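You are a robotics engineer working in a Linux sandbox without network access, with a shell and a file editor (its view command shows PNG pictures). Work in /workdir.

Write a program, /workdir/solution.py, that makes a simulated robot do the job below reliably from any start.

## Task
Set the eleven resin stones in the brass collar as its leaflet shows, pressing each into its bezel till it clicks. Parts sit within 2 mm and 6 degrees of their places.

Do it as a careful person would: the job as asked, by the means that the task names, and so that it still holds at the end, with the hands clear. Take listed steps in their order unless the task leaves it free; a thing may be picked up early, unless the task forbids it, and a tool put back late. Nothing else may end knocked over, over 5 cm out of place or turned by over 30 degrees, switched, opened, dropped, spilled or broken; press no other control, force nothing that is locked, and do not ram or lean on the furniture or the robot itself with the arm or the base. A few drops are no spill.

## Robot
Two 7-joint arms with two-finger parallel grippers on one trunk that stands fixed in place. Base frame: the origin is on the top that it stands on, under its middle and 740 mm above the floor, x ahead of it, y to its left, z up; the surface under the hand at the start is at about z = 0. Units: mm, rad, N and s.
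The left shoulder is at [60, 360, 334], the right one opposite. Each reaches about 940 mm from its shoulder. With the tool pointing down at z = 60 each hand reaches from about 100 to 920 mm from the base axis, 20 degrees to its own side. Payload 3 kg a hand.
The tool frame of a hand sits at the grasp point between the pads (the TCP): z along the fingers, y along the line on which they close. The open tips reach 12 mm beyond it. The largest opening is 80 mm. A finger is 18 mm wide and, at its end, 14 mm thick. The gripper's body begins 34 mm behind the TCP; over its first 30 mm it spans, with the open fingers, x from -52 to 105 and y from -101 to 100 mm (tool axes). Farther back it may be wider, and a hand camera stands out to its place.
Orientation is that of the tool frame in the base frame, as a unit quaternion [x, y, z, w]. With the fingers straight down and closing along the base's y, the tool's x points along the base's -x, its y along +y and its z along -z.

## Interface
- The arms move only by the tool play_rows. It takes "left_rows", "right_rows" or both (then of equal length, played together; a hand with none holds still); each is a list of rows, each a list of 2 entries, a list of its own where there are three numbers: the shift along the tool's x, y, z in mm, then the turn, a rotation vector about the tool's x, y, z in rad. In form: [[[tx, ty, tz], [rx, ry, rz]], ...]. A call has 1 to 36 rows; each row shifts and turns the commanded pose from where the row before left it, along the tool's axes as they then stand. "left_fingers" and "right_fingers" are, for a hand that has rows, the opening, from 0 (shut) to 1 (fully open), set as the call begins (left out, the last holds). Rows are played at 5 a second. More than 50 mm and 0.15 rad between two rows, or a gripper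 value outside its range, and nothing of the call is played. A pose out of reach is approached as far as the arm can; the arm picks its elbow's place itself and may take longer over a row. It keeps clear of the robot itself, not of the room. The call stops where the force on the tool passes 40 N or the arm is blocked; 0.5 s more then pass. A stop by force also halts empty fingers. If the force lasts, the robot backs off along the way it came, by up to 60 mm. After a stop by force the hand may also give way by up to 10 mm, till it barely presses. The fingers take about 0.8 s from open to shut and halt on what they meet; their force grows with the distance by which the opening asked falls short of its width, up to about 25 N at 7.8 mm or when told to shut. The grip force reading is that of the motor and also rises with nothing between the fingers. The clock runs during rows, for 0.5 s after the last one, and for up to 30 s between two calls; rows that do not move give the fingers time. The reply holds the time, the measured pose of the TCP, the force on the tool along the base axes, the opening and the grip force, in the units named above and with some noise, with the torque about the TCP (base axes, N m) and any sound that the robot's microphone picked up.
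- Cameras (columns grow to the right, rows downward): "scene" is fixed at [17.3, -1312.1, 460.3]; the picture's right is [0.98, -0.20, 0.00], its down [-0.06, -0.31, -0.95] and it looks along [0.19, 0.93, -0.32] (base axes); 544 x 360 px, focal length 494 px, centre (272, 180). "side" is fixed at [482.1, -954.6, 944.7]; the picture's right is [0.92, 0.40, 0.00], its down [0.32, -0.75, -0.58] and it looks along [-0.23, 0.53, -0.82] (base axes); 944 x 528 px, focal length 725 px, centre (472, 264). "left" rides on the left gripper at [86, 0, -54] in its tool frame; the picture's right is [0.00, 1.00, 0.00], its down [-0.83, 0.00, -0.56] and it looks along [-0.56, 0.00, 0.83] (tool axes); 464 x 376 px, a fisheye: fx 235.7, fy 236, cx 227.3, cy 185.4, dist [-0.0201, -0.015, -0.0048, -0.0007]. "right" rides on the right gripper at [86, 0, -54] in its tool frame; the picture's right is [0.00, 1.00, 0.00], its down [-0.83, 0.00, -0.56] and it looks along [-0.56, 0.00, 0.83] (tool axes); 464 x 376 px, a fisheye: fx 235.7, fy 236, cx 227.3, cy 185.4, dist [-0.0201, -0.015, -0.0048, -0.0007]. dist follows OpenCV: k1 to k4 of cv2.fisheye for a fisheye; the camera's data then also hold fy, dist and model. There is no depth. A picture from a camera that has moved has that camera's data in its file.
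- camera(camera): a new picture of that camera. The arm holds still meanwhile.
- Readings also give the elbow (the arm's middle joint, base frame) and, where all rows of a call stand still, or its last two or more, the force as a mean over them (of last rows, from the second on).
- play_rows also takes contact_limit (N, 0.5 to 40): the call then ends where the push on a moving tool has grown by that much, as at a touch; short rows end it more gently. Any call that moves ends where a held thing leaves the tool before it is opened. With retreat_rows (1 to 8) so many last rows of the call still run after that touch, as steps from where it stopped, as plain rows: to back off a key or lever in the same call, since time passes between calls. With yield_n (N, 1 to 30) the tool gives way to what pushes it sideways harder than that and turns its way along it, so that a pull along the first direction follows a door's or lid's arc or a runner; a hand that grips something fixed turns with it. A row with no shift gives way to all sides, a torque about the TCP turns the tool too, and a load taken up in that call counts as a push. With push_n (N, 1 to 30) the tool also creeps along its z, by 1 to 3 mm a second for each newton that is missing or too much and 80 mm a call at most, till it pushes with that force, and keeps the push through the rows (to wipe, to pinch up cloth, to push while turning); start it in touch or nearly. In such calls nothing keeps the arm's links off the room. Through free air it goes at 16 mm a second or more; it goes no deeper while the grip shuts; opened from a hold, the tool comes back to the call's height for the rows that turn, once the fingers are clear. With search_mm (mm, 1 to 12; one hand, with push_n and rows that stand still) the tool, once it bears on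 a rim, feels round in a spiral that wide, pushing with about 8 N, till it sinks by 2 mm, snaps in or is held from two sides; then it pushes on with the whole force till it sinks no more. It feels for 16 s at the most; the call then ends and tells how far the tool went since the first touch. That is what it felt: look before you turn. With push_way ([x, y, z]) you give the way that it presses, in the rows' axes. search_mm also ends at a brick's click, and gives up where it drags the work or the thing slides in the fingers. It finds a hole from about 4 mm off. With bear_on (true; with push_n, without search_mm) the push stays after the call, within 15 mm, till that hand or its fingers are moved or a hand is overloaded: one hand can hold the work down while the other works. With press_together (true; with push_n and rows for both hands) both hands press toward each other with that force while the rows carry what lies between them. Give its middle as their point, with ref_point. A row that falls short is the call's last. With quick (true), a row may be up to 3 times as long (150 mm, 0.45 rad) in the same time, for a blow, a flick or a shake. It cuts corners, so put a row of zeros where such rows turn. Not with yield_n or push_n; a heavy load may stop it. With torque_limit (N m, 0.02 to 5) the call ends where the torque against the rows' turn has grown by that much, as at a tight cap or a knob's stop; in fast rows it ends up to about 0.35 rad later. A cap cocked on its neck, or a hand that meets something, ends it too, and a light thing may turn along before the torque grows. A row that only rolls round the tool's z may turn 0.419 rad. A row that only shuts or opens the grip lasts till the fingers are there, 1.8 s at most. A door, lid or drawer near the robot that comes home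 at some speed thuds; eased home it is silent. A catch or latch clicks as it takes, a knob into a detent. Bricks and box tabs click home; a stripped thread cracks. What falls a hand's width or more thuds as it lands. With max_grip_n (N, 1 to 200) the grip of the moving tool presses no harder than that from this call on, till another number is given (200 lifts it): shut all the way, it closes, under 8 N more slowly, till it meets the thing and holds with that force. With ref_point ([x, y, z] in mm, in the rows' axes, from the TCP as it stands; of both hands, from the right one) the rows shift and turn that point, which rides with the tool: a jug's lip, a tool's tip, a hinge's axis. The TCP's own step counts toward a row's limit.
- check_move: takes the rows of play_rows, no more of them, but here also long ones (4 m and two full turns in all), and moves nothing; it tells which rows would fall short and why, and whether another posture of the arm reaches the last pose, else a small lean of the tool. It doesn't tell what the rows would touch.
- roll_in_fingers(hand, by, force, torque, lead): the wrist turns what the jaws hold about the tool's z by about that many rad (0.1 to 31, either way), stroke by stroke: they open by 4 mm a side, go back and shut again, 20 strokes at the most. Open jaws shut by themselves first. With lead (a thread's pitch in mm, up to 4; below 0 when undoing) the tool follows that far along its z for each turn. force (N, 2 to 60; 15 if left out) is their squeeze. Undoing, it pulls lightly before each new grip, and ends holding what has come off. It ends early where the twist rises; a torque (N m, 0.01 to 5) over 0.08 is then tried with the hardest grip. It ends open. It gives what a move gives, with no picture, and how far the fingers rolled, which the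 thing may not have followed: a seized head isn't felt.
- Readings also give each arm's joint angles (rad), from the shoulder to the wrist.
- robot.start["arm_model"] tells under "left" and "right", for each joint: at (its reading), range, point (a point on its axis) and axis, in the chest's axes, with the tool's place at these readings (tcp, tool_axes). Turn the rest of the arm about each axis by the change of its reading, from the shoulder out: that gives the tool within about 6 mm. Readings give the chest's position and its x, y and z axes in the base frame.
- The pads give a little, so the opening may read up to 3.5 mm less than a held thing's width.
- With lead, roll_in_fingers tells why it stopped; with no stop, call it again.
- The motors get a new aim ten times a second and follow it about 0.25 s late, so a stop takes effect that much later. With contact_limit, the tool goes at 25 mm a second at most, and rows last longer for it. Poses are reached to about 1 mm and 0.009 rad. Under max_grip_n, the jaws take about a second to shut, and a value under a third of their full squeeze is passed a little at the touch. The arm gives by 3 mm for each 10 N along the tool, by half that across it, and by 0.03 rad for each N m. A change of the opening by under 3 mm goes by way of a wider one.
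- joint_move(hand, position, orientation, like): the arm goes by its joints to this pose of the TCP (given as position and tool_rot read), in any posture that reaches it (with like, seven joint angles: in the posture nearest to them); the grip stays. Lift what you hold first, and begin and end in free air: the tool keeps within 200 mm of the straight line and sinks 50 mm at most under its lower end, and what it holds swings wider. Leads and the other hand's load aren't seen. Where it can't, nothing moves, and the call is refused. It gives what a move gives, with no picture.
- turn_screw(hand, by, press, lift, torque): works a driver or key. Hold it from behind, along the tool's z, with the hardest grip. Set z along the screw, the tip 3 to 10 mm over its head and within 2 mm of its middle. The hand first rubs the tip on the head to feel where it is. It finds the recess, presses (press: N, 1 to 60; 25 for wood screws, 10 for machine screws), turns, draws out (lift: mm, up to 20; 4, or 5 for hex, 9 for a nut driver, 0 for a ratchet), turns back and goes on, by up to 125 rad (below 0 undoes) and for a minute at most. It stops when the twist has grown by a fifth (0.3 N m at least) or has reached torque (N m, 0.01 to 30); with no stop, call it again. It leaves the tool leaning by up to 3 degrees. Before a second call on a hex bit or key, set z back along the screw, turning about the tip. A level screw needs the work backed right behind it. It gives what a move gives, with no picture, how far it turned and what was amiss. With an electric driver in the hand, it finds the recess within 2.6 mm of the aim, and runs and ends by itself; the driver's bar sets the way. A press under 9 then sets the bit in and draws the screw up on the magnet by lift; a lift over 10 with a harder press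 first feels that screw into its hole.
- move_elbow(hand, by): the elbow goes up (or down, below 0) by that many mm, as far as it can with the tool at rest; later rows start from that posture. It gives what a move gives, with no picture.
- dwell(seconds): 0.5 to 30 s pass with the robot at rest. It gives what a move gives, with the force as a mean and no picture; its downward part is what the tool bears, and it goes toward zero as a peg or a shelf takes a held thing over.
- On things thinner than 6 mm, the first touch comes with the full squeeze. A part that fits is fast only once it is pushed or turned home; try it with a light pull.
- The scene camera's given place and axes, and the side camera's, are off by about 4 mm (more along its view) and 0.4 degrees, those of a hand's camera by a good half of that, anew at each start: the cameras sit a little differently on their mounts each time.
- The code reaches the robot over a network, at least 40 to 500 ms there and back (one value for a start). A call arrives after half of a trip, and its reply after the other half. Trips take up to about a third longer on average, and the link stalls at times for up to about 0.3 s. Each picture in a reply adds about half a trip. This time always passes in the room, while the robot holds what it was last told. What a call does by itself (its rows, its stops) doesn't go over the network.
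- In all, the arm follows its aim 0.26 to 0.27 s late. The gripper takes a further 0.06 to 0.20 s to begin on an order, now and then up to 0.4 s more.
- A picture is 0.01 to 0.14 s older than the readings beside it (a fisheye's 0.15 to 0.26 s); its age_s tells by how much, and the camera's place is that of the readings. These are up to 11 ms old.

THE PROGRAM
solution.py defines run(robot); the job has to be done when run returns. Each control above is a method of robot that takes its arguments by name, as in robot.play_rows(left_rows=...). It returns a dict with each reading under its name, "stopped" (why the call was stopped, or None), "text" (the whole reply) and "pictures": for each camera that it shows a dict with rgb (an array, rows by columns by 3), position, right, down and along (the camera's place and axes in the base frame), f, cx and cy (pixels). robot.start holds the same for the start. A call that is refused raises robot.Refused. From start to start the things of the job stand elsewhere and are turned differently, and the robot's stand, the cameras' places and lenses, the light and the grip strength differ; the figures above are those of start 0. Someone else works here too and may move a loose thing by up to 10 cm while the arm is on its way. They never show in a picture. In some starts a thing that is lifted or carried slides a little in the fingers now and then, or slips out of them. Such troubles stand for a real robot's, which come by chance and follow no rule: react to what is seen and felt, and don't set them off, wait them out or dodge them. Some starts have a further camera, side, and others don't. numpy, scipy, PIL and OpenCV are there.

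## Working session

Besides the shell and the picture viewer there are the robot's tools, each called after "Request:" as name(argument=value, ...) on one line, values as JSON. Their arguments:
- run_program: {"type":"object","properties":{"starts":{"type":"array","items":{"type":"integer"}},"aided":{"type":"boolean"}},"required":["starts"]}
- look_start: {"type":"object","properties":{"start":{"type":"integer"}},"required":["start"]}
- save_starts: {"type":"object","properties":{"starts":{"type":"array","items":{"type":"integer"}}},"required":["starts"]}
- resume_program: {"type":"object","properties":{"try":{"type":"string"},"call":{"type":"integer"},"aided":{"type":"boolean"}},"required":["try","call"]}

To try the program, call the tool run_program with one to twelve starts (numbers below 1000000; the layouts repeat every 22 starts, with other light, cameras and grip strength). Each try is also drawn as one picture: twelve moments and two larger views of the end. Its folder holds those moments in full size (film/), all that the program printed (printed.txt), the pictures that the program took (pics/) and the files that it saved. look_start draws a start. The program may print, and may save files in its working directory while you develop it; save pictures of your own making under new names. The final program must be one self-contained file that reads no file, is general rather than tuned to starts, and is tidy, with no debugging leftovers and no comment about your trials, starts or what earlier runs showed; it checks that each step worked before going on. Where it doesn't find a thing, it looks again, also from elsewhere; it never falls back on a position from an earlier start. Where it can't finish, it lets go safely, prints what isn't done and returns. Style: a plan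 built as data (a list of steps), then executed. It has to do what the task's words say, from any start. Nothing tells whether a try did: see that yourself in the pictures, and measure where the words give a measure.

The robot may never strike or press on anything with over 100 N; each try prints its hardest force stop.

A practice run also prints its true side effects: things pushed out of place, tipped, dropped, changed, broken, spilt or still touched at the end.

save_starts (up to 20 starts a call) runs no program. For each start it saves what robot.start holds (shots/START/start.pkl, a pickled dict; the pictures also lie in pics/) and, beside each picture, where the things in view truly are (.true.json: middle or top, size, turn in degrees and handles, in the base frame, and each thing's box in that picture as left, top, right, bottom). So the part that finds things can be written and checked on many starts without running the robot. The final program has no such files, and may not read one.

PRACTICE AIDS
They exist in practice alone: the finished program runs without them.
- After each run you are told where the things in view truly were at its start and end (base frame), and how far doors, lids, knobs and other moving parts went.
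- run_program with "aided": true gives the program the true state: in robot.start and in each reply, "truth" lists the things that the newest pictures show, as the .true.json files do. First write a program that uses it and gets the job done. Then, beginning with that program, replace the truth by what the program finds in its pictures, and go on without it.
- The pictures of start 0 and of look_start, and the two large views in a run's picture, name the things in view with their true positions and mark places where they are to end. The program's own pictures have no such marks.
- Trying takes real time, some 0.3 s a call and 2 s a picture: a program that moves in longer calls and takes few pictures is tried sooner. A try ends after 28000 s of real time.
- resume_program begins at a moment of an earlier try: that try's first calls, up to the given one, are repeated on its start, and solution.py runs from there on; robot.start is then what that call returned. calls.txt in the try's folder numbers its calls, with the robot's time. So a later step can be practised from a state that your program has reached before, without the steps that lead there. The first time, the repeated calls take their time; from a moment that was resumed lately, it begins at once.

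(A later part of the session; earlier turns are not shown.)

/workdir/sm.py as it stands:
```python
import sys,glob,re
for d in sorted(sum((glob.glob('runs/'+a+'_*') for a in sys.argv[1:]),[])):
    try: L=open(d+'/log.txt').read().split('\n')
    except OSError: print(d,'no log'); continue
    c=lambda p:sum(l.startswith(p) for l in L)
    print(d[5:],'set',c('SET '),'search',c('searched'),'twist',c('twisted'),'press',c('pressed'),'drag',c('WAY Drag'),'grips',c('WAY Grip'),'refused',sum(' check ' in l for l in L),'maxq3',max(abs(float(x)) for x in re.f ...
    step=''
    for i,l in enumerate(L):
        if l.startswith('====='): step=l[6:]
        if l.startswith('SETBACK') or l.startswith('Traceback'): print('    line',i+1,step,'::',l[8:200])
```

Request:
run_program(starts=[66,67,68,69,71,75,78,81,84,85,86,83], aided=true)

```text
start 66: the program ran to its end; ended at 743 s after 478 calls; force stops 0; side effects: none; picture: runs/035_start66/film.png
truly, at the start (base frame, mm): oval teal stone middle [162.0, -589.0, 6.0], turned -56.0 degrees; square orange stone middle [194.0, -284.0, 6.0], turned -83.0 degrees; square orange stone middle [170.0, -543.0, 6.0], turned -151.0 degrees; oval purple stone middle [399.0, -570.0, 6.0], turned -37.0 degrees; oval purple stone middle [344.0, -118.0, 6.0], turned -152.0 degrees; round red stone middle [198.0, -438.0, 6.0], turned -68.0 degrees; round red stone middle [407.0, -198.0, 6.0], turned -82.0 degrees; round blue stone middle [279.0, -239.0, 6.0], turned -51.0 degrees; round blue stone middle [330.0, -628.0, 6.0], turned -83.0 degrees; six-sided green stone middle [361.0, -250.0, 6.0], turned -53.0 degrees; six-sided green stone middle [408.0, -156.0, 6.0], turned -11.0 degrees; loom leaflet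 middle [614.0, 205.0, 133.0], turned -90.0 degrees; blue thread spool middle [475.0, 90.0, 18.0], turned -90.0 degrees; red bead pot middle [475.0, 147.0, 16.0], turned -90.0 degrees; warp roller middle [373.0, 10.0, 12.0], turned -90.0 degrees; vial stopper middle [95.0, -814.0, 9.0], turned 90.0 degrees
truly, at the end (base frame, mm): oval teal stone middle [301.0, -388.0, 30.0], turned 90.0 degrees; square orange stone middle [312.0, -352.0, 29.0], turned -90.0 degrees; square orange stone middle [311.0, -425.0, 29.0], turned 179.0 degrees; oval purple stone middle [333.0, -454.0, 30.0], turned 89.0 degrees; oval purple stone middle [334.0, -323.0, 30.0], turned -91.0 degrees; round red stone middle [363.0, -471.0, 30.0], turned -47.0 degrees; round red stone middle [364.0, -307.0, 30.0], turned -117.0 degrees; round blue stone middle [269.0, -367.0, 30.0], turned -131.0 degrees; round blue stone middle [269.0, -409.0, 30.0], turned -24.0 degrees; six-sided green stone middle [290.0, -453.0, 29.0], turned -91.0 degrees; six-sided green stone middle [291.0, -323.0, 29.0], turned -30.0 degrees; brass collar middle [358.0, -389.0, 23.0], turned -90.0 degrees; collar leaflet middle [588.0, -386.0, 133.0], turned -88.0 degrees; loom leaflet middle [614.0, 205.0, 133.0], turned -90.0 degrees; comb bar middle [365.0, -50.0, 10.0], turned -90.0 degrees; white bead pot middle [475.0, 263.0, 16.0], turned -90.0 degrees
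All eleven stones are set.

start 67: the program ran to its end; ended at 841 s after 480 calls; force stops 0; side effects: none; picture: runs/035_start67/film.png
truly, at the start (base frame, mm): oval teal stone middle [398.0, -603.0, 6.0], turned 8.0 degrees; square orange stone middle [168.0, -234.0, 6.0], turned -56.0 degrees; square orange stone middle [353.0, -601.0, 6.0], turned -92.0 degrees; oval purple stone middle [292.0, -552.0, 6.0], turned -63.0 degrees; oval purple stone middle [286.0, -254.0, 6.0], turned -161.0 degrees; round red stone middle [199.0, -475.0, 6.0], turned -62.0 degrees; round red stone middle [426.0, -187.0, 6.0], turned -80.0 degrees; round blue stone middle [208.0, -350.0, 6.0], turned -101.0 degrees; round blue stone middle [185.0, -557.0, 6.0], turned -56.0 degrees; six-sided green stone middle [367.0, -236.0, 6.0], turned -71.0 degrees; six-sided green stone middle [291.0, -130.0, 6.0], turned -38.0 degrees; vial stopper middle [95.0, -814.0, 9.0], turned 90.0 degrees; orange bead vial middle [170.0, -785.0, 23.0], turned -90.0 degrees; vial stopper middle [95.0, -870.0, 9.0], turned 90.0 degrees; green bead vial middle [170.0, -845.0, 23.0], turned -90.0 degrees; teal bead vial middle [230.0, -785.0, 23.0], turned -90.0 degrees
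truly, at the end (base frame, mm): oval teal stone middle [301.0, -388.0, 30.0], turned 90.0 degrees; square orange stone middle [312.0, -352.0, 29.0], turned -91.0 degrees; square orange stone middle [311.0, -425.0, 29.0], turned 179.0 degrees; oval purple stone middle [333.0, -454.0, 30.0], turned -91.0 degrees; oval purple stone middle [334.0, -323.0, 30.0], turned -91.0 degrees; round red stone middle [363.0, -471.0, 30.0], turned -50.0 degrees; round red stone middle [364.0, -307.0, 30.0], turned -108.0 degrees; round blue stone middle [269.0, -367.0, 30.0], turned -114.0 degrees; round blue stone middle [269.0, -409.0, 30.0], turned -4.0 degrees; six-sided green stone middle [290.0, -453.0, 29.0], turned -150.0 degrees; six-sided green stone middle [291.0, -323.0, 29.0], turned -30.0 degrees; collar leaflet middle [591.0, -337.0, 133.0], turned -93.0 degrees; brass collar middle [358.0, -389.0, 23.0], turned -90.0 degrees; loom leaflet middle [614.0, 205.0, 133.0], turned -90.0 degrees; comb bar middle [365.0, -50.0, 10.0], turned -90.0 degrees; white bead pot middle [475.0, 263.0, 16.0], turned -90.0 degrees
All eleven stones are set.

start 68: the program ran to its end; ended at 846 s after 455 calls; force stops 0; side effects: none; picture: runs/035_start68/film.png
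truly, at the start (base frame, mm): oval teal stone middle [336.0, -626.0, 6.0], turned -6.0 degrees; square orange stone middle [138.0, -252.0, 6.0], turned -91.0 degrees; square orange stone middle [189.0, -514.0, 6.0], turned -133.0 degrees; oval purple stone middle [268.0, -580.0, 6.0], turned -85.0 degrees; oval purple stone middle [259.0, -125.0, 6.0], turned -137.0 degrees; round red stone middle [321.0, -535.0, 6.0], turned -58.0 degrees; round red stone middle [357.0, -140.0, 6.0], turned -59.0 degrees; round blue stone middle [277.0, -170.0, 6.0], turned -106.0 degrees; round blue stone middle [171.0, -605.0, 6.0], turned -97.0 degrees; six-sided green stone middle [385.0, -236.0, 6.0], turned -85.0 degrees; six-sided green stone middle [160.0, -179.0, 6.0], turned -59.0 degrees; collar leaflet middle [596.0, -346.0, 133.0], turned -90.0 degrees; blue thread spool middle [475.0, 90.0, 18.0], turned -90.0 degrees; brass collar middle [358.0, -390.0, 23.0], turned -90.0 degrees; loom leaflet middle [614.0, 205.0, 133.0], turned -90.0 degrees; warp roller middle [373.0, 10.0, 12.0], turned -90.0 degrees
truly, at the end (base frame, mm): oval teal stone middle [301.0, -388.0, 30.0], turned 91.0 degrees; square orange stone middle [311.0, -352.0, 29.0], turned 179.0 degrees; square orange stone middle [311.0, -425.0, 29.0], turned -180.0 degrees; oval purple stone middle [332.0, -454.0, 30.0], turned -91.0 degrees; oval purple stone middle [334.0, -323.0, 30.0], turned -92.0 degrees; round red stone middle [362.0, -471.0, 30.0], turned -9.0 degrees; round red stone middle [364.0, -307.0, 30.0], turned -142.0 degrees; round blue stone middle [269.0, -366.0, 30.0], turned -146.0 degrees; round blue stone middle [269.0, -409.0, 30.0], turned -45.0 degrees; six-sided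 green stone middle [289.0, -453.0, 29.0], turned -150.0 degrees; six-sided green stone middle [291.0, -323.0, 29.0], turned -151.0 degrees; brass collar middle [358.0, -389.0, 23.0], turned -91.0 degrees; collar leaflet middle [596.0, -346.0, 133.0], turned -90.0 degrees; loom leaflet middle [614.0, 205.0, 133.0], turned -90.0 degrees; comb bar middle [365.0, -50.0, 10.0], turned -90.0 degrees; white bead pot middle [475.0, 263.0, 16.0], turned -90.0 degrees
All eleven stones are set.

start 69: the program ran to its end; ended at 958 s after 577 calls; force stops 0; side effects: none; picture: runs/035_start69/film.png
truly, at the start (base frame, mm): oval teal stone middle [411.0, -441.0, 6.0], turned -40.0 degrees; square orange stone middle [117.0, -78.0, 6.0], turned -72.0 degrees; square orange stone middle [170.0, -250.0, 6.0], turned -120.0 degrees; oval purple stone middle [352.0, -356.0, 6.0], turned -46.0 degrees; oval purple stone middle [202.0, -80.0, 6.0], turned -154.0 degrees; round red stone middle [167.0, -351.0, 6.0], turned -81.0 degrees; round red stone middle [365.0, -41.0, 6.0], turned -117.0 degrees; round blue stone middle [265.0, -45.0, 6.0], turned -80.0 degrees; round blue stone middle [195.0, -294.0, 6.0], turned -81.0 degrees; six-sided green stone middle [419.0, -5.0, 6.0], turned -98.0 degrees; six-sided green stone middle [284.0, 49.0, 6.0], turned -20.0 degrees; collar leaflet middle [586.0, -169.0, 133.0], turned -91.0 degrees; comb bar middle [365.0, 150.0, 10.0], turned -90.0 degrees; brass collar middle [358.0, -190.0, 23.0], turned -90.0 degrees; warp roller middle [373.0, 210.0, 12.0], turned -90.0 degrees; clasp tin middle [290.0, -585.0, 9.0], turned -90.0 degrees
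truly, at the end (base frame, mm): oval teal stone middle [300.0, -188.0, 30.0], turned -90.0 degrees; square orange stone middle [310.0, -225.0, 29.0], turned -1.0 degrees; square orange stone middle [311.0, -152.0, 29.0], turned -91.0 degrees; oval purple stone middle [333.0, -123.0, 30.0], turned -91.0 degrees; oval purple stone middle [331.0, -255.0, 30.0], turned -90.0 degrees; round red stone middle [362.0, -271.0, 30.0], turned -27.0 degrees; round red stone middle [364.0, -108.0, 30.0], turned -158.0 degrees; round blue stone middle [269.0, -167.0, 30.0], turned -164.0 degrees; round blue stone middle [268.0, -209.0, 30.0], turned -38.0 degrees; six-sided green stone middle [289.0, -253.0, 29.0], turned -90.0 degrees; six-sided green stone middle [291.0, -123.0, 29.0], turned -31.0 degrees; brass collar middle [357.0, -189.0, 23.0], turned -91.0 degrees; collar leaflet middle [586.0, -169.0, 133.0], turned -91.0 degrees; loom leaflet middle [614.0, 405.0, 133.0], turned -90.0 degrees; blue thread spool middle [475.0, 290.0, 18.0], turned -90.0 degrees; clasp tin middle [290.0, -585.0, 9.0], turned -90.0 degrees
lay out the red stones: the fingertip missed the red stone
All eleven stones are set.

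start 71: the program ran to its end; ended at 771 s after 502 calls; force stops 0; side effects: none; picture: runs/035_start71/film.png
truly, at the start (base frame, mm): oval teal stone middle [429.0, -580.0, 6.0], turned -32.0 degrees; square orange stone middle [293.0, -195.0, 6.0], turned -72.0 degrees; square orange stone middle [218.0, -504.0, 6.0], turned -154.0 degrees; oval purple stone middle [376.0, -543.0, 6.0], turned -37.0 degrees; oval purple stone middle [161.0, -197.0, 6.0], turned -129.0 degrees; round red stone middle [192.0, -596.0, 6.0], turned -106.0 degrees; round red stone middle [328.0, -229.0, 6.0], turned -98.0 degrees; round blue stone middle [156.0, -248.0, 6.0], turned -98.0 degrees; round blue stone middle [302.0, -605.0, 6.0], turned -117.0 degrees; six-sided green stone middle [407.0, -187.0, 6.0], turned -53.0 degrees; six-sided green stone middle [368.0, -246.0, 6.0], turned -26.0 degrees; collar leaflet middle [597.0, -374.0, 133.0], turned -87.0 degrees; brass collar middle [358.0, -390.0, 23.0], turned -90.0 degrees; blue thread spool middle [475.0, 90.0, 18.0], turned -90.0 degrees; comb bar middle [365.0, -50.0, 10.0], turned -90.0 degrees; warp roller middle [373.0, 10.0, 12.0], turned -90.0 degrees
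truly, at the end (base frame, mm): oval teal stone middle [301.0, -391.0, 30.0], turned 93.0 degrees; square orange stone middle [311.0, -354.0, 29.0], turned 0.0 degrees; square orange stone middle [311.0, -427.0, 29.0], turned -179.0 degrees; oval purple stone middle [334.0, -456.0, 30.0], turned -88.0 degrees; oval purple stone middle [332.0, -325.0, 30.0], turned -89.0 degrees; round red stone middle [364.0, -472.0, 30.0], turned -81.0 degrees; round red stone middle [362.0, -308.0, 30.0], turned -129.0 degrees; round blue stone middle [269.0, -413.0, 30.0], turned -172.0 degrees; round blue stone middle [269.0, -370.0, 30.0], turned -68.0 degrees; six-sided green stone middle [289.0, -326.0, 29.0], turned -89.0 degrees; six-sided green stone middle [291.0, -456.0, 29.0], turned -88.0 degrees; brass collar middle [358.0, -390.0, 23.0], turned -89.0 degrees; collar leaflet middle [597.0, -374.0, 133.0], turned -87.0 degrees; loom leaflet middle [614.0, 205.0, 133.0], turned -90.0 degrees; comb bar middle [365.0, -50.0, 10.0], turned -90.0 degrees; white bead pot middle [475.0, 263.0, 16.0], turned -90.0 degrees
All eleven stones are set.

start 75: the program ran to its end; ended at 1295 s after 783 calls; force stops 0; side effects: none; picture: runs/035_start75/film.png
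truly, at the start (base frame, mm): oval teal stone middle [162.0, -613.0, 6.0], turned 15.0 degrees; square orange stone middle [180.0, -284.0, 6.0], turned -88.0 degrees; square orange stone middle [177.0, -541.0, 6.0], turned -145.0 degrees; oval purple stone middle [357.0, -580.0, 6.0], turned -66.0 degrees; oval purple stone middle [168.0, -203.0, 6.0], turned -114.0 degrees; round red stone middle [311.0, -558.0, 6.0], turned -58.0 degrees; round red stone middle [228.0, -137.0, 6.0], turned -112.0 degrees; round blue stone middle [216.0, -326.0, 6.0], turned -59.0 degrees; round blue stone middle [284.0, -645.0, 6.0], turned -112.0 degrees; six-sided green stone middle [369.0, -223.0, 6.0], turned -85.0 degrees; six-sided green stone middle [394.0, -178.0, 6.0], turned -66.0 degrees; loom leaflet middle [614.0, 205.0, 133.0], turned -90.0 degrees; blue thread spool middle [475.0, 90.0, 18.0], turned -90.0 degrees; collar leaflet middle [590.0, -374.0, 133.0], turned -87.0 degrees; red bead pot middle [475.0, 147.0, 16.0], turned -90.0 degrees; warp roller middle [373.0, 10.0, 12.0], turned -90.0 degrees
truly, at the end (base frame, mm): oval teal stone middle [301.0, -388.0, 30.0], turned 89.0 degrees; square orange stone middle [312.0, -352.0, 29.0], turned 180.0 degrees; square orange stone middle [311.0, -425.0, 29.0], turned 0.0 degrees; oval purple stone middle [333.0, -454.0, 30.0], turned -90.0 degrees; oval purple stone middle [334.0, -323.0, 30.0], turned -90.0 degrees; round red stone middle [363.0, -471.0, 30.0], turned -15.0 degrees; round red stone middle [364.0, -307.0, 30.0], turned 164.0 degrees; round blue stone middle [269.0, -367.0, 30.0], turned -156.0 degrees; round blue stone middle [269.0, -410.0, 30.0], turned -42.0 degrees; six-sided green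 stone middle [290.0, -453.0, 29.0], turned -91.0 degrees; six-sided green stone middle [291.0, -324.0, 29.0], turned -150.0 degrees; brass collar middle [358.0, -389.0, 23.0], turned -90.0 degrees; collar leaflet middle [590.0, -374.0, 133.0], turned -87.0 degrees; loom leaflet middle [614.0, 205.0, 133.0], turned -90.0 degrees; comb bar middle [365.0, -50.0, 10.0], turned -90.0 degrees; white bead pot middle [475.0, 263.0, 16.0], turned -90.0 degrees
set the right orange stone: stopped in row 14 (right hand): the held thing left the tool; the commanded pose is now the measured one
set the right purple stone: stopped in row 2 (right hand): the held thing left the tool; the commanded pose is now the measured one
set the right purple stone: stopped in row 14 (right hand): the held thing left the tool; the commanded pose is now the measured one
set the right purple stone: the purple stone slipped out of the fingers
All eleven stones are set.

start 78: the program ran to its end; ended at 788 s after 519 calls; force stops 0; side effects: none; picture: runs/035_start78/film.png
truly, at the start (base frame, mm): oval teal stone middle [178.0, -612.0, 6.0], turned -9.0 degrees; square orange stone middle [177.0, -351.0, 6.0], turned -55.0 degrees; square orange stone middle [216.0, -497.0, 6.0], turned -163.0 degrees; oval purple stone middle [348.0, -559.0, 6.0], turned -60.0 degrees; oval purple stone middle [116.0, -207.0, 6.0], turned -154.0 degrees; round red stone middle [159.0, -537.0, 6.0], turned -73.0 degrees; round red stone middle [470.0, -174.0, 6.0], turned -110.0 degrees; round blue stone middle [319.0, -204.0, 6.0], turned -87.0 degrees; round blue stone middle [305.0, -657.0, 6.0], turned -100.0 degrees; six-sided green stone middle [363.0, -240.0, 6.0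], turned -76.0 degrees; six-sided green stone middle [278.0, -172.0, 6.0], turned -18.0 degrees; vial stopper middle [95.0, -814.0, 9.0], turned 90.0 degrees; orange bead vial middle [170.0, -785.0, 23.0], turned -90.0 degrees; green bead vial middle [170.0, -845.0, 23.0], turned -90.0 degrees; vial stopper middle [95.0, -870.0, 9.0], turned 90.0 degrees; teal bead vial middle [230.0, -785.0, 23.0], turned -90.0 degrees
truly, at the end (base frame, mm): oval teal stone middle [301.0, -389.0, 30.0], turned 89.0 degrees; square orange stone middle [311.0, -352.0, 29.0], turned -90.0 degrees; square orange stone middle [311.0, -426.0, 29.0], turned 90.0 degrees; oval purple stone middle [333.0, -324.0, 30.0], turned -91.0 degrees; oval purple stone middle [333.0, -455.0, 30.0], turned 88.0 degrees; round red stone middle [363.0, -471.0, 30.0], turned -56.0 degrees; round red stone middle [364.0, -307.0, 30.0], turned -141.0 degrees; round blue stone middle [269.0, -368.0, 30.0], turned -116.0 degrees; round blue stone middle [269.0, -410.0, 30.0], turned -158.0 degrees; six-sided green stone middle [290.0, -454.0, 29.0], turned -150.0 degrees; six-sided green stone middle [291.0, -324.0, 29.0], turned -90.0 degrees; brass collar middle [358.0, -389.0, 23.0], turned -90.0 degrees; collar leaflet middle [604.0, -365.0, 133.0], turned -89.0 degrees; loom leaflet middle [614.0, 205.0, 133.0], turned -90.0 degrees; comb bar middle [365.0, -50.0, 10.0], turned -90.0 degrees; white bead pot middle [475.0, 263.0, 16.0], turned -90.0 degrees
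All eleven stones are set.

start 81: the program ran to its end; ended at 829 s after 524 calls; force stops 0; side effects: none; picture: runs/035_start81/film.png
truly, at the start (base frame, mm): oval teal stone middle [162.0, -603.0, 6.0], turned -42.0 degrees; square orange stone middle [141.0, -225.0, 6.0], turned -45.0 degrees; square orange stone middle [301.0, -570.0, 6.0], turned -142.0 degrees; oval purple stone middle [363.0, -560.0, 6.0], turned -35.0 degrees; oval purple stone middle [197.0, -177.0, 6.0], turned -129.0 degrees; round red stone middle [221.0, -521.0, 6.0], turned -127.0 degrees; round red stone middle [257.0, -187.0, 6.0], turned -71.0 degrees; round blue stone middle [167.0, -337.0, 6.0], turned -88.0 degrees; round blue stone middle [270.0, -624.0, 6.0], turned -117.0 degrees; six-sided green stone middle [395.0, -252.0, 6.0], turned -90.0 degrees; six-sided green stone middle [352.0, -206.0, 6.0], turned -19.0 degrees; brass collar middle [358.0, -390.0, 23.0], turned -90.0 degrees; collar leaflet middle [583.0, -419.0, 133.0], turned -89.0 degrees; comb bar middle [365.0, -50.0, 10.0], turned -90.0 degrees; blue thread spool middle [475.0, 90.0, 18.0], turned -90.0 degrees; warp roller middle [373.0, 10.0, 12.0], turned -90.0 degrees
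truly, at the end (base frame, mm): oval teal stone middle [300.0, -391.0, 30.0], turned 91.0 degrees; square orange stone middle [310.0, -354.0, 29.0], turned -90.0 degrees; square orange stone middle [311.0, -427.0, 29.0], turned -178.0 degrees; oval purple stone middle [333.0, -456.0, 30.0], turned -87.0 degrees; oval purple stone middle [331.0, -325.0, 30.0], turned -89.0 degrees; round red stone middle [364.0, -471.0, 30.0], turned -85.0 degrees; round red stone middle [361.0, -308.0, 30.0], turned -122.0 degrees; round blue stone middle [269.0, -413.0, 30.0], turned -71.0 degrees; round blue stone middle [268.0, -370.0, 30.0], turned -57.0 degrees; six-sided green stone middle [291.0, -456.0, 29.0], turned -149.0 degrees; six-sided green stone middle [288.0, -326.0, 29.0], turned -89.0 degrees; brass collar middle [357.0, -390.0, 23.0], turned -89.0 degrees; collar leaflet middle [583.0, -419.0, 133.0], turned -89.0 degrees; loom leaflet middle [614.0, 205.0, 133.0], turned -90.0 degrees; comb bar middle [365.0, -50.0, 10.0], turned -90.0 degrees; white bead pot middle [475.0, 263.0, 16.0], turned -90.0 degrees
All eleven stones are set.

start 84: the program ran to its end; ended at 887 s after 564 calls; force stops 0; side effects: none; picture: runs/035_start84/film.png
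truly, at the start (base frame, mm): oval teal stone middle [388.0, -443.0, 6.0], turned 4.0 degrees; square orange stone middle [190.0, -80.0, 6.0], turned -82.0 degrees; square orange stone middle [195.0, -320.0, 6.0], turned -152.0 degrees; oval purple stone middle [292.0, -386.0, 6.0], turned -44.0 degrees; oval purple stone middle [140.0, -24.0, 6.0], turned -171.0 degrees; round red stone middle [180.0, -277.0, 6.0], turned -52.0 degrees; round red stone middle [246.0, 26.0, 6.0], turned -102.0 degrees; round blue stone middle [406.0, 10.0, 6.0], turned -94.0 degrees; round blue stone middle [344.0, -425.0, 6.0], turned -61.0 degrees; six-sided green stone middle [368.0, -43.0, 6.0], turned -111.0 degrees; six-sided green stone middle [284.0, 84.0, 6.0], turned -30.0 degrees; clasp tin middle [290.0, -585.0, 9.0], turned -90.0 degrees; purple bead vial middle [290.0, -645.0, 23.0], turned -90.0 degrees; collar leaflet middle [602.0, -262.0, 133.0], turned -90.0 degrees; teal bead vial middle [230.0, -585.0, 23.0], turned -90.0 degrees; white elastic reel middle [230.0, -645.0, 15.0], turned -90.0 degrees
truly, at the end (base frame, mm): oval teal stone middle [302.0, -190.0, 30.0], turned 89.0 degrees; square orange stone middle [312.0, -154.0, 29.0], turned -89.0 degrees; square orange stone middle [312.0, -227.0, 29.0], turned -90.0 degrees; oval purple stone middle [333.0, -256.0, 30.0], turned -91.0 degrees; oval purple stone middle [333.0, -125.0, 30.0], turned -89.0 degrees; round red stone middle [364.0, -272.0, 30.0], turned -124.0 degrees; round red stone middle [364.0, -109.0, 30.0], turned -124.0 degrees; round blue stone middle [269.0, -169.0, 30.0], turned -109.0 degrees; round blue stone middle [269.0, -212.0, 30.0], turned -60.0 degrees; six-sided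 green stone middle [291.0, -255.0, 29.0], turned -30.0 degrees; six-sided green stone middle [291.0, -126.0, 29.0], turned -30.0 degrees; collar leaflet middle [602.0, -262.0, 133.0], turned -90.0 degrees; brass collar middle [358.0, -190.0, 23.0], turned -90.0 degrees; loom leaflet middle [614.0, 405.0, 133.0], turned -90.0 degrees; blue thread spool middle [475.0, 290.0, 18.0], turned -90.0 degrees; clasp tin middle [290.0, -585.0, 9.0], turned -90.0 degrees
All eleven stones are set.

start 85: the program ran to its end; ended at 1092 s after 682 calls; force stops 0; side effects: none; picture: runs/035_start85/film.png
truly, at the start (base frame, mm): oval teal stone middle [382.0, -444.0, 6.0], turned -58.0 degrees; square orange stone middle [354.0, -13.0, 6.0], turned -52.0 degrees; square orange stone middle [317.0, -407.0, 6.0], turned -113.0 degrees; oval purple stone middle [296.0, -348.0, 6.0], turned -80.0 degrees; oval purple stone middle [161.0, 44.0, 6.0], turned -162.0 degrees; round red stone middle [107.0, -257.0, 6.0], turned -68.0 degrees; round red stone middle [239.0, -28.0, 6.0], turned -78.0 degrees; round blue stone middle [201.0, -140.0, 6.0], turned -62.0 degrees; round blue stone middle [182.0, -284.0, 6.0], turned -105.0 degrees; six-sided green stone middle [436.0, 0.0, 6.0], turned -81.0 degrees; six-sided green stone middle [167.0, -57.0, 6.0], turned -45.0 degrees; collar leaflet middle [602.0, -175.0, 133.0], turned -87.0 degrees; teal bead vial middle [230.0, -585.0, 23.0], turned -90.0 degrees; clasp tin middle [290.0, -585.0, 9.0], turned -90.0 degrees; orange bead vial middle [170.0, -585.0, 23.0], turned -90.0 degrees; purple bead vial middle [290.0, -645.0, 23.0], turned -90.0 degrees
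truly, at the end (base frame, mm): oval teal stone middle [301.0, -191.0, 30.0], turned -89.0 degrees; square orange stone middle [311.0, -154.0, 29.0], turned 3.0 degrees; square orange stone middle [311.0, -228.0, 29.0], turned 1.0 degrees; oval purple stone middle [333.0, -257.0, 30.0], turned -90.0 degrees; oval purple stone middle [332.0, -125.0, 30.0], turned -89.0 degrees; round red stone middle [364.0, -272.0, 30.0], turned 180.0 degrees; round red stone middle [362.0, -109.0, 30.0], turned -95.0 degrees; round blue stone middle [268.0, -170.0, 30.0], turned -95.0 degrees; round blue stone middle [269.0, -213.0, 30.0], turned -70.0 degrees; six-sided green stone middle [289.0, -127.0, 29.0], turned 30.0 degrees; six-sided green stone middle [291.0, -256.0, 29.0], turned -29.0 degrees; brass collar middle [358.0, -191.0, 23.0], turned -89.0 degrees; collar leaflet middle [602.0, -175.0, 133.0], turned -87.0 degrees; loom leaflet middle [614.0, 405.0, 133.0], turned -90.0 degrees; blue thread spool middle [475.0, 290.0, 18.0], turned -90.0 degrees; clasp tin middle [290.0, -585.0, 9.0], turned -90.0 degrees
lay out the green stones: stopped in row 10 (right hand): the held thing left the tool; the commanded pose is now the measured one
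set the middle teal stone: the middle teal stone went in askew
set the left orange stone: the orange stone slipped out of the fingers
All eleven stones are set.

start 86: the program ran to its end; ended at 756 s after 526 calls; force stops 0; side effects: none; picture: runs/035_start86/film.png
truly, at the start (base frame, mm): oval teal stone middle [278.0, -441.0, 6.0], turned -12.0 degrees; square orange stone middle [199.0, 0.0, 6.0], turned -88.0 degrees; square orange stone middle [171.0, -270.0, 6.0], turned -140.0 degrees; oval purple stone middle [428.0, -377.0, 6.0], turned -57.0 degrees; oval purple stone middle [200.0, 63.0, 6.0], turned -142.0 degrees; round red stone middle [224.0, -338.0, 6.0], turned -112.0 degrees; round red stone middle [370.0, 26.0, 6.0], turned -110.0 degrees; round blue stone middle [295.0, -18.0, 6.0], turned -75.0 degrees; round blue stone middle [328.0, -415.0, 6.0], turned -120.0 degrees; six-sided green stone middle [356.0, -35.0, 6.0], turned -111.0 degrees; six-sided green stone middle [175.0, -54.0, 6.0], turned -71.0 degrees; collar leaflet middle [598.0, -201.0, 133.0], turned -91.0 degrees; clasp tin middle [290.0, -585.0, 9.0], turned -90.0 degrees; purple bead vial middle [290.0, -645.0, 23.0], turned -90.0 degrees; teal bead vial middle [230.0, -585.0, 23.0], turned -90.0 degrees; brass collar middle [358.0, -190.0, 23.0], turned -90.0 degrees
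truly, at the end (base frame, mm): oval teal stone middle [301.0, -189.0, 30.0], turned -90.0 degrees; square orange stone middle [312.0, -226.0, 29.0], turned -90.0 degrees; square orange stone middle [311.0, -152.0, 29.0], turned -90.0 degrees; oval purple stone middle [334.0, -254.0, 30.0], turned -89.0 degrees; oval purple stone middle [333.0, -123.0, 30.0], turned 89.0 degrees; round red stone middle [364.0, -270.0, 30.0], turned -123.0 degrees; round red stone middle [363.0, -107.0, 30.0], turned -122.0 degrees; round blue stone middle [269.0, -168.0, 30.0], turned -109.0 degrees; round blue stone middle [269.0, -210.0, 30.0], turned -91.0 degrees; six-sided green stone middle [290.0, -124.0, 29.0], turned -89.0 degrees; six-sided green stone middle [291.0, -254.0, 29.0], turned -90.0 degrees; brass collar middle [358.0, -189.0, 23.0], turned -90.0 degrees; collar leaflet middle [598.0, -201.0, 133.0], turned -91.0 degrees; loom leaflet middle [614.0, 405.0, 133.0], turned -90.0 degrees; blue thread spool middle [475.0, 290.0, 18.0], turned -90.0 degrees; clasp tin middle [290.0, -585.0, 9.0], turned -90.0 degrees
All eleven stones are set.

start 83: the program ran to its end; ended at 1644 s after 946 calls; force stops 0; side effects: none; picture: runs/035_start83/film.png
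truly, at the start (base frame, mm): oval teal stone middle [353.0, -647.0, 6.0], turned 5.0 degrees; square orange stone middle [261.0, -245.0, 6.0], turned -66.0 degrees; square orange stone middle [281.0, -605.0, 6.0], turned -99.0 degrees; oval purple stone middle [264.0, -527.0, 6.0], turned -22.0 degrees; oval purple stone middle [205.0, -134.0, 6.0], turned -113.0 degrees; round red stone middle [196.0, -599.0, 6.0], turned -93.0 degrees; round red stone middle [265.0, -165.0, 6.0], turned -57.0 degrees; round blue stone middle [218.0, -279.0, 6.0], turned -116.0 degrees; round blue stone middle [146.0, -552.0, 6.0], turned -82.0 degrees; six-sided green stone middle [413.0, -186.0, 6.0], turned -96.0 degrees; six-sided green stone middle [309.0, -165.0, 6.0], turned -84.0 degrees; vial stopper middle [95.0, -814.0, 9.0], turned 90.0 degrees; orange bead vial middle [170.0, -785.0, 23.0], turned -90.0 degrees; green bead vial middle [170.0, -845.0, 23.0], turned -90.0 degrees; vial stopper middle [95.0, -870.0, 9.0], turned 90.0 degrees; teal bead vial middle [230.0, -785.0, 23.0], turned -90.0 degrees
truly, at the end (base frame, mm): oval teal stone middle [301.0, -389.0, 30.0], turned 90.0 degrees; square orange stone middle [312.0, -353.0, 29.0], turned 179.0 degrees; square orange stone middle [311.0, -426.0, 29.0], turned 179.0 degrees; oval purple stone middle [332.0, -455.0, 30.0], turned 89.0 degrees; oval purple stone middle [334.0, -324.0, 30.0], turned 91.0 degrees; round red stone middle [363.0, -472.0, 30.0], turned -76.0 degrees; round red stone middle [364.0, -308.0, 30.0], turned -117.0 degrees; round blue stone middle [269.0, -368.0, 30.0], turned -110.0 degrees; round blue stone middle [269.0, -410.0, 30.0], turned -26.0 degrees; six-sided green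 stone middle [290.0, -454.0, 29.0], turned -91.0 degrees; six-sided green stone middle [291.0, -324.0, 29.0], turned 149.0 degrees; brass collar middle [358.0, -390.0, 23.0], turned -91.0 degrees; collar leaflet middle [593.0, -365.0, 133.0], turned -87.0 degrees; loom leaflet middle [614.0, 205.0, 133.0], turned -90.0 degrees; comb bar middle [365.0, -50.0, 10.0], turned -90.0 degrees; white bead pot middle [475.0, 263.0, 16.0], turned -90.0 degrees
set the middle teal stone: stopped in row 1 (right hand): the held thing left the tool; the commanded pose is now the measured one
set the middle teal stone: stopped in row 9 (right hand): the held thing left the tool; the commanded pose is now the measured one
set the left purple stone: the purple stone slipped out of the fingers
set the left purple stone: the purple stone is fast in the collar
set the right red stone: stopped in row 10 (right hand): the held thing left the tool; the commanded pose is now the measured one
set the right red stone: stopped in row 7 (right hand): the held thing left the tool; the commanded pose is now the measured one
All eleven stones are set.
```

```bash
cd /workdir && ls runs/035_start83 && python sm.py 035 | cut -c1-170; n=$(grep -n "purple stone slipped" runs/035_start83/log.txt | head -1 | cut -d: -f1); sed -n "$((n-16)),$((n+100))p" runs/035_start83/log.txt | grep -v "picture\|rows=1 \|^saw" | cut -c1-175
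```

```text
calls.txt
film
film.png
log.txt
pics
pics.pkl
printed.txt
solution.py
035_start66 set 11 search 5 twist 0 press 11 drag 2 grips 12 refused 1 maxq3 0.8 real time 654
035_start67 set 11 search 8 twist 0 press 11 drag 2 grips 12 refused 1 maxq3 0.5 real time 655
035_start68 set 11 search 0 twist 0 press 11 drag 1 grips 13 refused 1 maxq3 0.6 real time 635
035_start69 set 11 search 3 twist 0 press 11 drag 3 grips 16 refused 1 maxq3 0.6 real time 809
    line 176 lay out the red stones 0 :: the fingertip missed the red stone
035_start71 set 11 search 4 twist 0 press 11 drag 1 grips 15 refused 1 maxq3 0.5 real time 634
035_start75 set 11 search 1 twist 0 press 11 drag 6 grips 22 refused 1 maxq3 1.9 real time 1056
    line 319 set the right orange stone 0 :: stopped in row 14 (right hand): the held thing left the tool; the commanded pose is now the measured one
    line 498 set the right purple stone 0 :: stopped in row 2 (right hand): the held thing left the tool; the commanded pose is now the measured one
    line 561 set the right purple stone 1 :: stopped in row 14 (right hand): the held thing left the tool; the commanded pose is now the measured one
    line 611 set the right purple stone 2 :: the purple stone slipped out of the fingers
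035_start78 set 11 search 2 twist 0 press 11 drag 3 grips 13 refused 1 maxq3 0.8 real time 703
035_start81 set 11 search 3 twist 0 press 11 drag 2 grips 15 refused 1 maxq3 0.7 real time 685
035_start83 set 11 search 7 twist 0 press 11 drag 6 grips 27 refused 4 maxq3 0.9 real time 1336
    line 211 set the middle teal stone 0 :: stopped in row 1 (right hand): the held thing left the tool; the commanded pose is now the measured one
    line 293 set the middle teal stone 1 :: stopped in row 9 (right hand): the held thing left the tool; the commanded pose is now the measured one
    line 545 set the left purple stone 0 :: the purple stone slipped out of the fingers
    line 582 set the left purple stone 1 :: the purple stone is fast in the collar
    line 762 set the right red stone 0 :: stopped in row 10 (right hand): the held thing left the tool; the commanded pose is now the measured one
    line 813 set the right red stone 1 :: stopped in row 7 (right hand): the held thing left the tool; the commanded pose is now the measured one
035_start84 set 11 search 6 twist 0 press 11 drag 1 grips 16 refused 1 maxq3 0.6 real time 700
035_start85 set 11 search 10 twist 0 press 11 drag 3 grips 18 refused 1 maxq3 0.6 real time 907
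    line 197 lay out the green stones 0 :: stopped in row 10 (right hand): the held thing left the tool; the commanded pose is now the measured one
    line 313 set the middle teal stone 0 :: the middle teal stone went in askew
    line 394 set the left orange stone 0 :: the orange stone slipped out of the fingers
035_start86 set 11 search 3 twist 0 press 11 drag 1 grips 14 refused 1 maxq3 0.6 real time 620
  #452 rows=6 t792 [ 328.2 -204.3   67.5  118.    25.    -0.1] F[0.  0.2 0.8] g14.1 q3 0.3 
  #454 rows=18 t797 [ 331.9 -324.8   63.6   -0.4   25.     0.3] F[-0.1 -0.2  0.1] g14.1 q3 0.1 
  #455 rows=3 t798 [ 331.9 -322.2   52.8    0.2   25.     0. ] F[-0.7  0.3  0.3] g14.1 q3 0.1 
collar [ 299.6 -388.7    1.4] -0.31 228.00
held [-1.1  0.   0. ] 0.64
expected purple [ 332.1 -322.3   33.4] minus truth [ 1.1 -0.3  1.4] 0.76 1.00
seen purple [ 331.  -322.3   33.4] minus truth [-0.  -0.3  1.4] 0.76 0.64
  #458 rows=2 t801 [ 331.5 -323.2   48.9    0.2   25.     0. ] F[ 0.2 -0.4 -0.6] g14.1 q3 0.1 
  #459 rows=2 t802 [ 332.9 -323.9   49.8    0.2   25.     0. ] F[-0.1  0.5  0.2] g14.1 q3 0.1 
  #460 rows=2 t803 [ 332.2 -323.    48.4   -0.1   25.2   -0.1] F[-0.3  0.3  0.3] g14.1 q3 0.1 
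  #461 rows=14 contact_limit=4 t806 [ 332.7 -322.7   47.    -0.1   25.2   -0.1] F[-0.3 -0.1  0.9] g14.0 q3 0.1 stopped in row 7 (right hand): the force on the tool changed by 
touch [0.5 0.5 3.1] []
  #462 rows=4 push_n=14 search_mm=2.5 t810 [ 332.9 -323.7   50.2   -0.1   24.5   -0.1] F[ 2.1 -1.9  8.3] g0.1 q3 0.1 the right tool went since the first touch: [0.1, -0.4, 3.5
searched [ 0.7 -0.5  6.3] ['snap']
SETBACK the purple stone slipped out of the fingers
  #463 rows=4 fingers=0.05 t812 [ 333.3 -323.7   50.    -0.1   24.5   -0.1] F[ 0.8 -0.4  3. ] g4.0 q3 0.1 
  #464 rows=3 t813 [ 331.4 -323.1   65.4   -0.1   24.5   -0.1] F[ 0.9 -1.4 -0.2] g4.0 q3 0.1 
  #466 rows=11 t816 [ 367.  -559.2  206.2   -0.    25.1    0. ] F[ 0.1 -0.5  0.3] g4.0 q3 -0.2 
  #470 rows=8 t821 [ 356.7 -386.6  204.3   -0.    25.1    0. ] F[0.  1.  0.3] g4.0 q3 -0.0 
  #474 rows=8 t826 [ 366.8 -218.8  207.3   -0.1   25.1   -0. ] F[ 0.   0.9 -0.1] g4.0 q3 0.2 
===== set the left purple stone 1
  #478 rows=8 t830 [ 349.9 -319.6   96.     7.7   24.8    0.1] F[ 0.2 -0.2 -0.5] g4.0 q3 0.1 
look purple [ 329.3 -323.3   26.7] minus truth [-1.7  0.7  2.7] -0.08 1.00
  #481 rows=4 fingers=0.27 t835 [ 349.9 -319.6   96.     7.7   24.8    0.1] F[-0.1  0.3 -0. ] g22.0 q3 0.1 
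  #483 rows=4 fingers=0.27 t837 [ 338.6 -323.2   66.6    3.2   25.1   -0.1] F[ 0.1  0.1 -0.3] g22.0 q3 0.1 
look purple [ 329.4 -323.1   26.7] minus truth [-1.6  0.9  2.7] -0.35 0.90
WAY Grip(turn=np.float64(0.0), pitch=25, lean=1.0, play=3.0, height=3.0, lowest=0.0, least_margin=2)
  #486 rows=2 t840 [ 334.7 -323.5   57.8    2.5   25.1   -0.1] F[ 0.7 -0.6 -0.4] g22.0 q3 0.1 
  #487 rows=9 contact_limit=5 t843 [ 327.4 -324.1   44.8    2.5   25.3    0.3] F[-0.5  1.3 -0.5] g22.0 q3 0.1 
  #488 rows=2 t844 [ 328.7 -323.8   44.     2.5   24.6   -0. ] F[ 0.   0.1 -0.2] g22.0 q3 0.1 
  #489 rows=4 fingers=0.0 t846 [ 328.6 -323.9   44.     2.5   24.6   -0. ] F[-0.1 -0.5  0.1] g13.8 q3 0.1 heard: pop
  #490 rows=4 t847 [ 330.2 -323.1   48.7    2.3   24.6    0.2] F[-0.7  0.  -1.4] g13.8 q3 0.1 heard: snap
  #491 seconds=3 t851 [ 330.2 -323.1   48.7    2.3   24.6    0.2] F[-0.5  0.2 -2. ] g13.8 q3 0.1 
  #492 rows=8 contact_limit=4.0 t854 [ 328.7 -324.1   44.8    3.1   24.6   -0. ] F[ 0.4 -0.1 -0.2] g13.8 q3 0.1 heard: pop | stopped in row 8 (right hand): the force on the to
  #493 rows=4 fingers=0.24 t855 [ 328.8 -324.1   44.8    3.1   24.6   -0. ] F[ 0.   0.1 -0.2] g19.2 q3 0.1 
  #494 rows=3 t856 [ 339.2 -323.7   67.8    3.1   24.6   -0. ] F[ 0.4 -0.6  0.5] g19.2 q3 0.1 
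SETBACK the purple stone is fast in the collar
  #495 rows=4 fingers=0.29 t858 [ 339.2 -323.7   67.7    3.1   24.6   -0. ] F[ 0.  -0.   0.2] g23.3 q3 0.1 
  #497 rows=11 t861 [ 364.3 -559.3  205.6   -0.    25.2    0. ] F[-0.1 -0.7  0.4] g23.3 q3 -0.2 
  #501 rows=8 t866 [ 357.1 -387.8  204.4    0.    25.1   -0.1] F[0.  0.2 0.2] g23.3 q3 -0.0 
  #505 rows=8 t870 [ 363.9 -217.7  206.1   -0.    25.1    0. ] F[ 0.1  0.7 -0. ] g23.3 q3 0.2 
===== set the left purple stone 2
  #509 rows=8 t875 [ 353.8 -320.9   96.5    7.6   25.1    0.1] F[ 0.1 -0.7  0.1] g23.3 q3 0.1 
look purple [ 329.9 -322.8   26.7] minus truth [-1.1  1.2  1.7] -0.72 0.98
  #513 rows=4 fingers=0.27 t879 [ 339.5 -323.3   66.     2.3   24.9   -0.3] F[ 0.3  0.1 -0.6] g22.3 q3 0.1 
look purple [ 329.9 -322.7   26.7] minus truth [-1.1  1.3  1.7] 0.26 0.88
WAY Grip(turn=np.float64(0.0), pitch=25, lean=1.0, play=3.0, height=3.0, lowest=0.0, least_margin=2)
  #516 rows=2 t883 [ 334.7 -322.3   57.7    3.4   25.     0.2] F[ 0.9 -0.6  0. ] g22.3 q3 0.1 
  #517 rows=8 contact_limit=5 t885 [ 328.4 -322.6   45.4    3.4   25.     0.2] F[-0.2 -0.2  0.5] g22.3 q3 0.1 
  #518 rows=2 t886 [ 329.8 -322.1   44.2    3.4   25.     0.2] F[ 0.8  0.2 -0.4] g22.3 q3 0.1 
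  #519 rows=4 fingers=0.0 t888 [ 329.6 -323.1   44.7    3.1   25.    -0. ] F[ 0.7 -3.5  0.3] g14.1 q3 0.1 
  #520 rows=4 t890 [ 329.3 -322.2   49.2    3.1   25.     0.1] F[ 0.4 -0.2  0.3] g14.1 q3 0.1 
  #521 seconds=3 t893 [ 329.3 -322.2   49.2    3.1   25.     0.1] F[-0.1  0.  -0.1] g14.1 q3 0.1 
  #522 rows=3 t895 [ 336.5 -320.6   66.     3.1   25.     0.1] F[-0.3 -0.4 -0.1] g14.1 q3 0.1 
  #524 rows=7 t898 [ 378.8 -214.4   67.2   24.1   25.3   -0.3] F[0.2 0.3 0.2] g14.1 q3 0.2 
  #527 rows=4 t901 [ 365.  -222.7   27.8   24.5   24.8    0.1] F[ 0.5 -0.1 -0.5] g14.1 q3 0.2 
  #528 rows=13 contact_limit=3 t904 [ 360.8 -223.4   20.1   24.5   24.9   -0. ] F[-0.1  0.5  0.4] g14.1 q3 0.2 stopped in row 12 (right hand): the force on the tool changed by
  #529 rows=4 fingers=0.27 t906 [ 361.1 -224.3   20.    24.5   24.9   -0. ] F[-0.1  0.1  0.1] g22.0 q3 0.2 
  #530 rows=6 t908 [ 379.7 -215.3   66.6   24.5   24.8    0.1] F[0.4 0.  0.7] g22.0 q3 0.2 
  #532 rows=4 t910 [ 381.7 -213.3   69.7   24.5   25.4    0.1] F[-0.3 -0.2 -0.1] g22.0 q3 0.2 
look purple [ 361.3 -222.5    1.4] minus truth [-0.7  0.5  1.4] -1.52 1.00
  #536 rows=4 fingers=0.3 t914 [ 380.8 -215.3   66.1   21.5   24.6   -0. ] F[ 0.2  0.1 -0. ] g23.9 q3 0.2 
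look purple [ 361.  -222.2    1.4] minus truth [-1.   0.8  1.4] -0.98 1.00
WAY Grip(turn=np.float64(0.0), pitch=25, lean=1.0, play=4.0, height=3.8, lowest=0.0, least_margin=2)
  #540 rows=5 t918 [ 412.8 -201.8   76.7   21.6   25.2   -0. ] F[ 0.2 -0.3 -0. ] g23.9 q3 0.2 
above purple [ 361.  -222.2    1.4] minus truth [-1.   0.8  1.4] -1.24 1.00
  #544 rows=5 fingers=0.3 t921 [ 381.2 -214.9   66.8   22.    25.2   -0. ] F[-0.1  0.2 -0.5] g23.9 q3 0.2 
  #545 rows=3 t922 [ 365.1 -218.8   32.8   21.5   25.1   -0.1] F[1.  0.  1.2] g23.9 q3 0.2 
  #546 rows=2 t924 [ 366.2 -220.3   34.4   22.    24.7   -0. ] F[-1.   0.6 -0.3] g23.9 q3 0.2 
  #547 rows=9 contact_limit=5 t926 [ 360.6 -222.6   20.6   21.9   25.2    0. ] F[-0.7  0.6 -0.3] g23.9 q3 0.2 
  #548 rows=4 fingers=0.0 t928 [ 360.7 -222.6   20.6   21.9   25.2    0. ] F[ 0.1 -0.1  0. ] g13.6 q3 0.2 
  #549 rows=6 t930 [ 381.3 -215.2   67.6   21.9   25.3   -0.1] F[-0.7 -0.1  0.4] g13.6 q3 0.2 
  #551 rows=7 t933 [ 330.5 -323.8   64.1   -0.3   25.1   -0.1] F[ 0.  -0.6 -0.1] g13.6 q3 0.1 
  #552 rows=3 t934 [ 330.8 -322.7   51.    -0.4   24.6    0. ] F[-0.9 -0.3 -0.5] g13.6 q3 0.1 
```

```bash
cd /workdir && grep -B9 "fingertip missed" runs/035_start69/log.txt | cut -c1-200
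```

```text
look red [ 166.6 -350.1    1.3] minus truth [-0.4  0.9  1.3] 0.00 0.81
WAY Drag(offset=array([  5.7, -51. ,  27. ,   0.5,  57.5,   0. ]), shift=array([48.,  0.,  0.]), height=np.float64(12.963564955187943), lean=1.0)
  #147 rows=5 t261 [ 190.8 -400.5   39.8    0.6   57.4    0.1] F[ 0.2 -0.2  0. ] g79.3 q3 -0.1 
  #148 rows=18 contact_limit=3 t265 [ 177.6 -400.6   34.2    0.6   57.4    0.1] F[-0.2 -0.1  0.6] g79.3 q3 -0.1 
  #149 rows=2 t266 [ 177.6 -400.6   34.2    0.6   57.4    0.1] F[-0.3  0.2  0.1] g79.3 q3 -0.1 right hand out of reach, approached as far as the arm can: row 1 (row 1: the arm would meet the robot's b
  #150 rows=2 t267 [ 177.6 -400.6   34.2    0.6   57.4    0.1] F[ 0.3 -0.3  0.5] g79.3 q3 -0.1 right hand out of reach, approached as far as the arm can: row 1 (row 1: the arm would meet the robot's b
  #151 rows=2 t268 [ 177.6 -400.6   34.2    0.6   57.4    0.1] F[ 0.6 -0.5 -0.1] g79.3 q3 -0.1 right hand out of reach, approached as far as the arm can: row 1 (row 1: the arm would meet the robot's b
  #152 rows=2 t269 [ 177.6 -400.6   34.2    0.6   57.4    0.1] F[ 0.2 -0.1  0.4] g79.3 q3 -0.1 right hand out of reach, approached as far as the arm can: row 1 (row 1: the arm would meet the robot's b
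  #153 rows=27 contact_limit=2 t275 [ 176.1 -400.5   29.8    0.6   57.4    0.1] F[ 0.4  1.1 -0.5] g79.3 q3 -0.1 
SETBACK the fingertip missed the red stone
```

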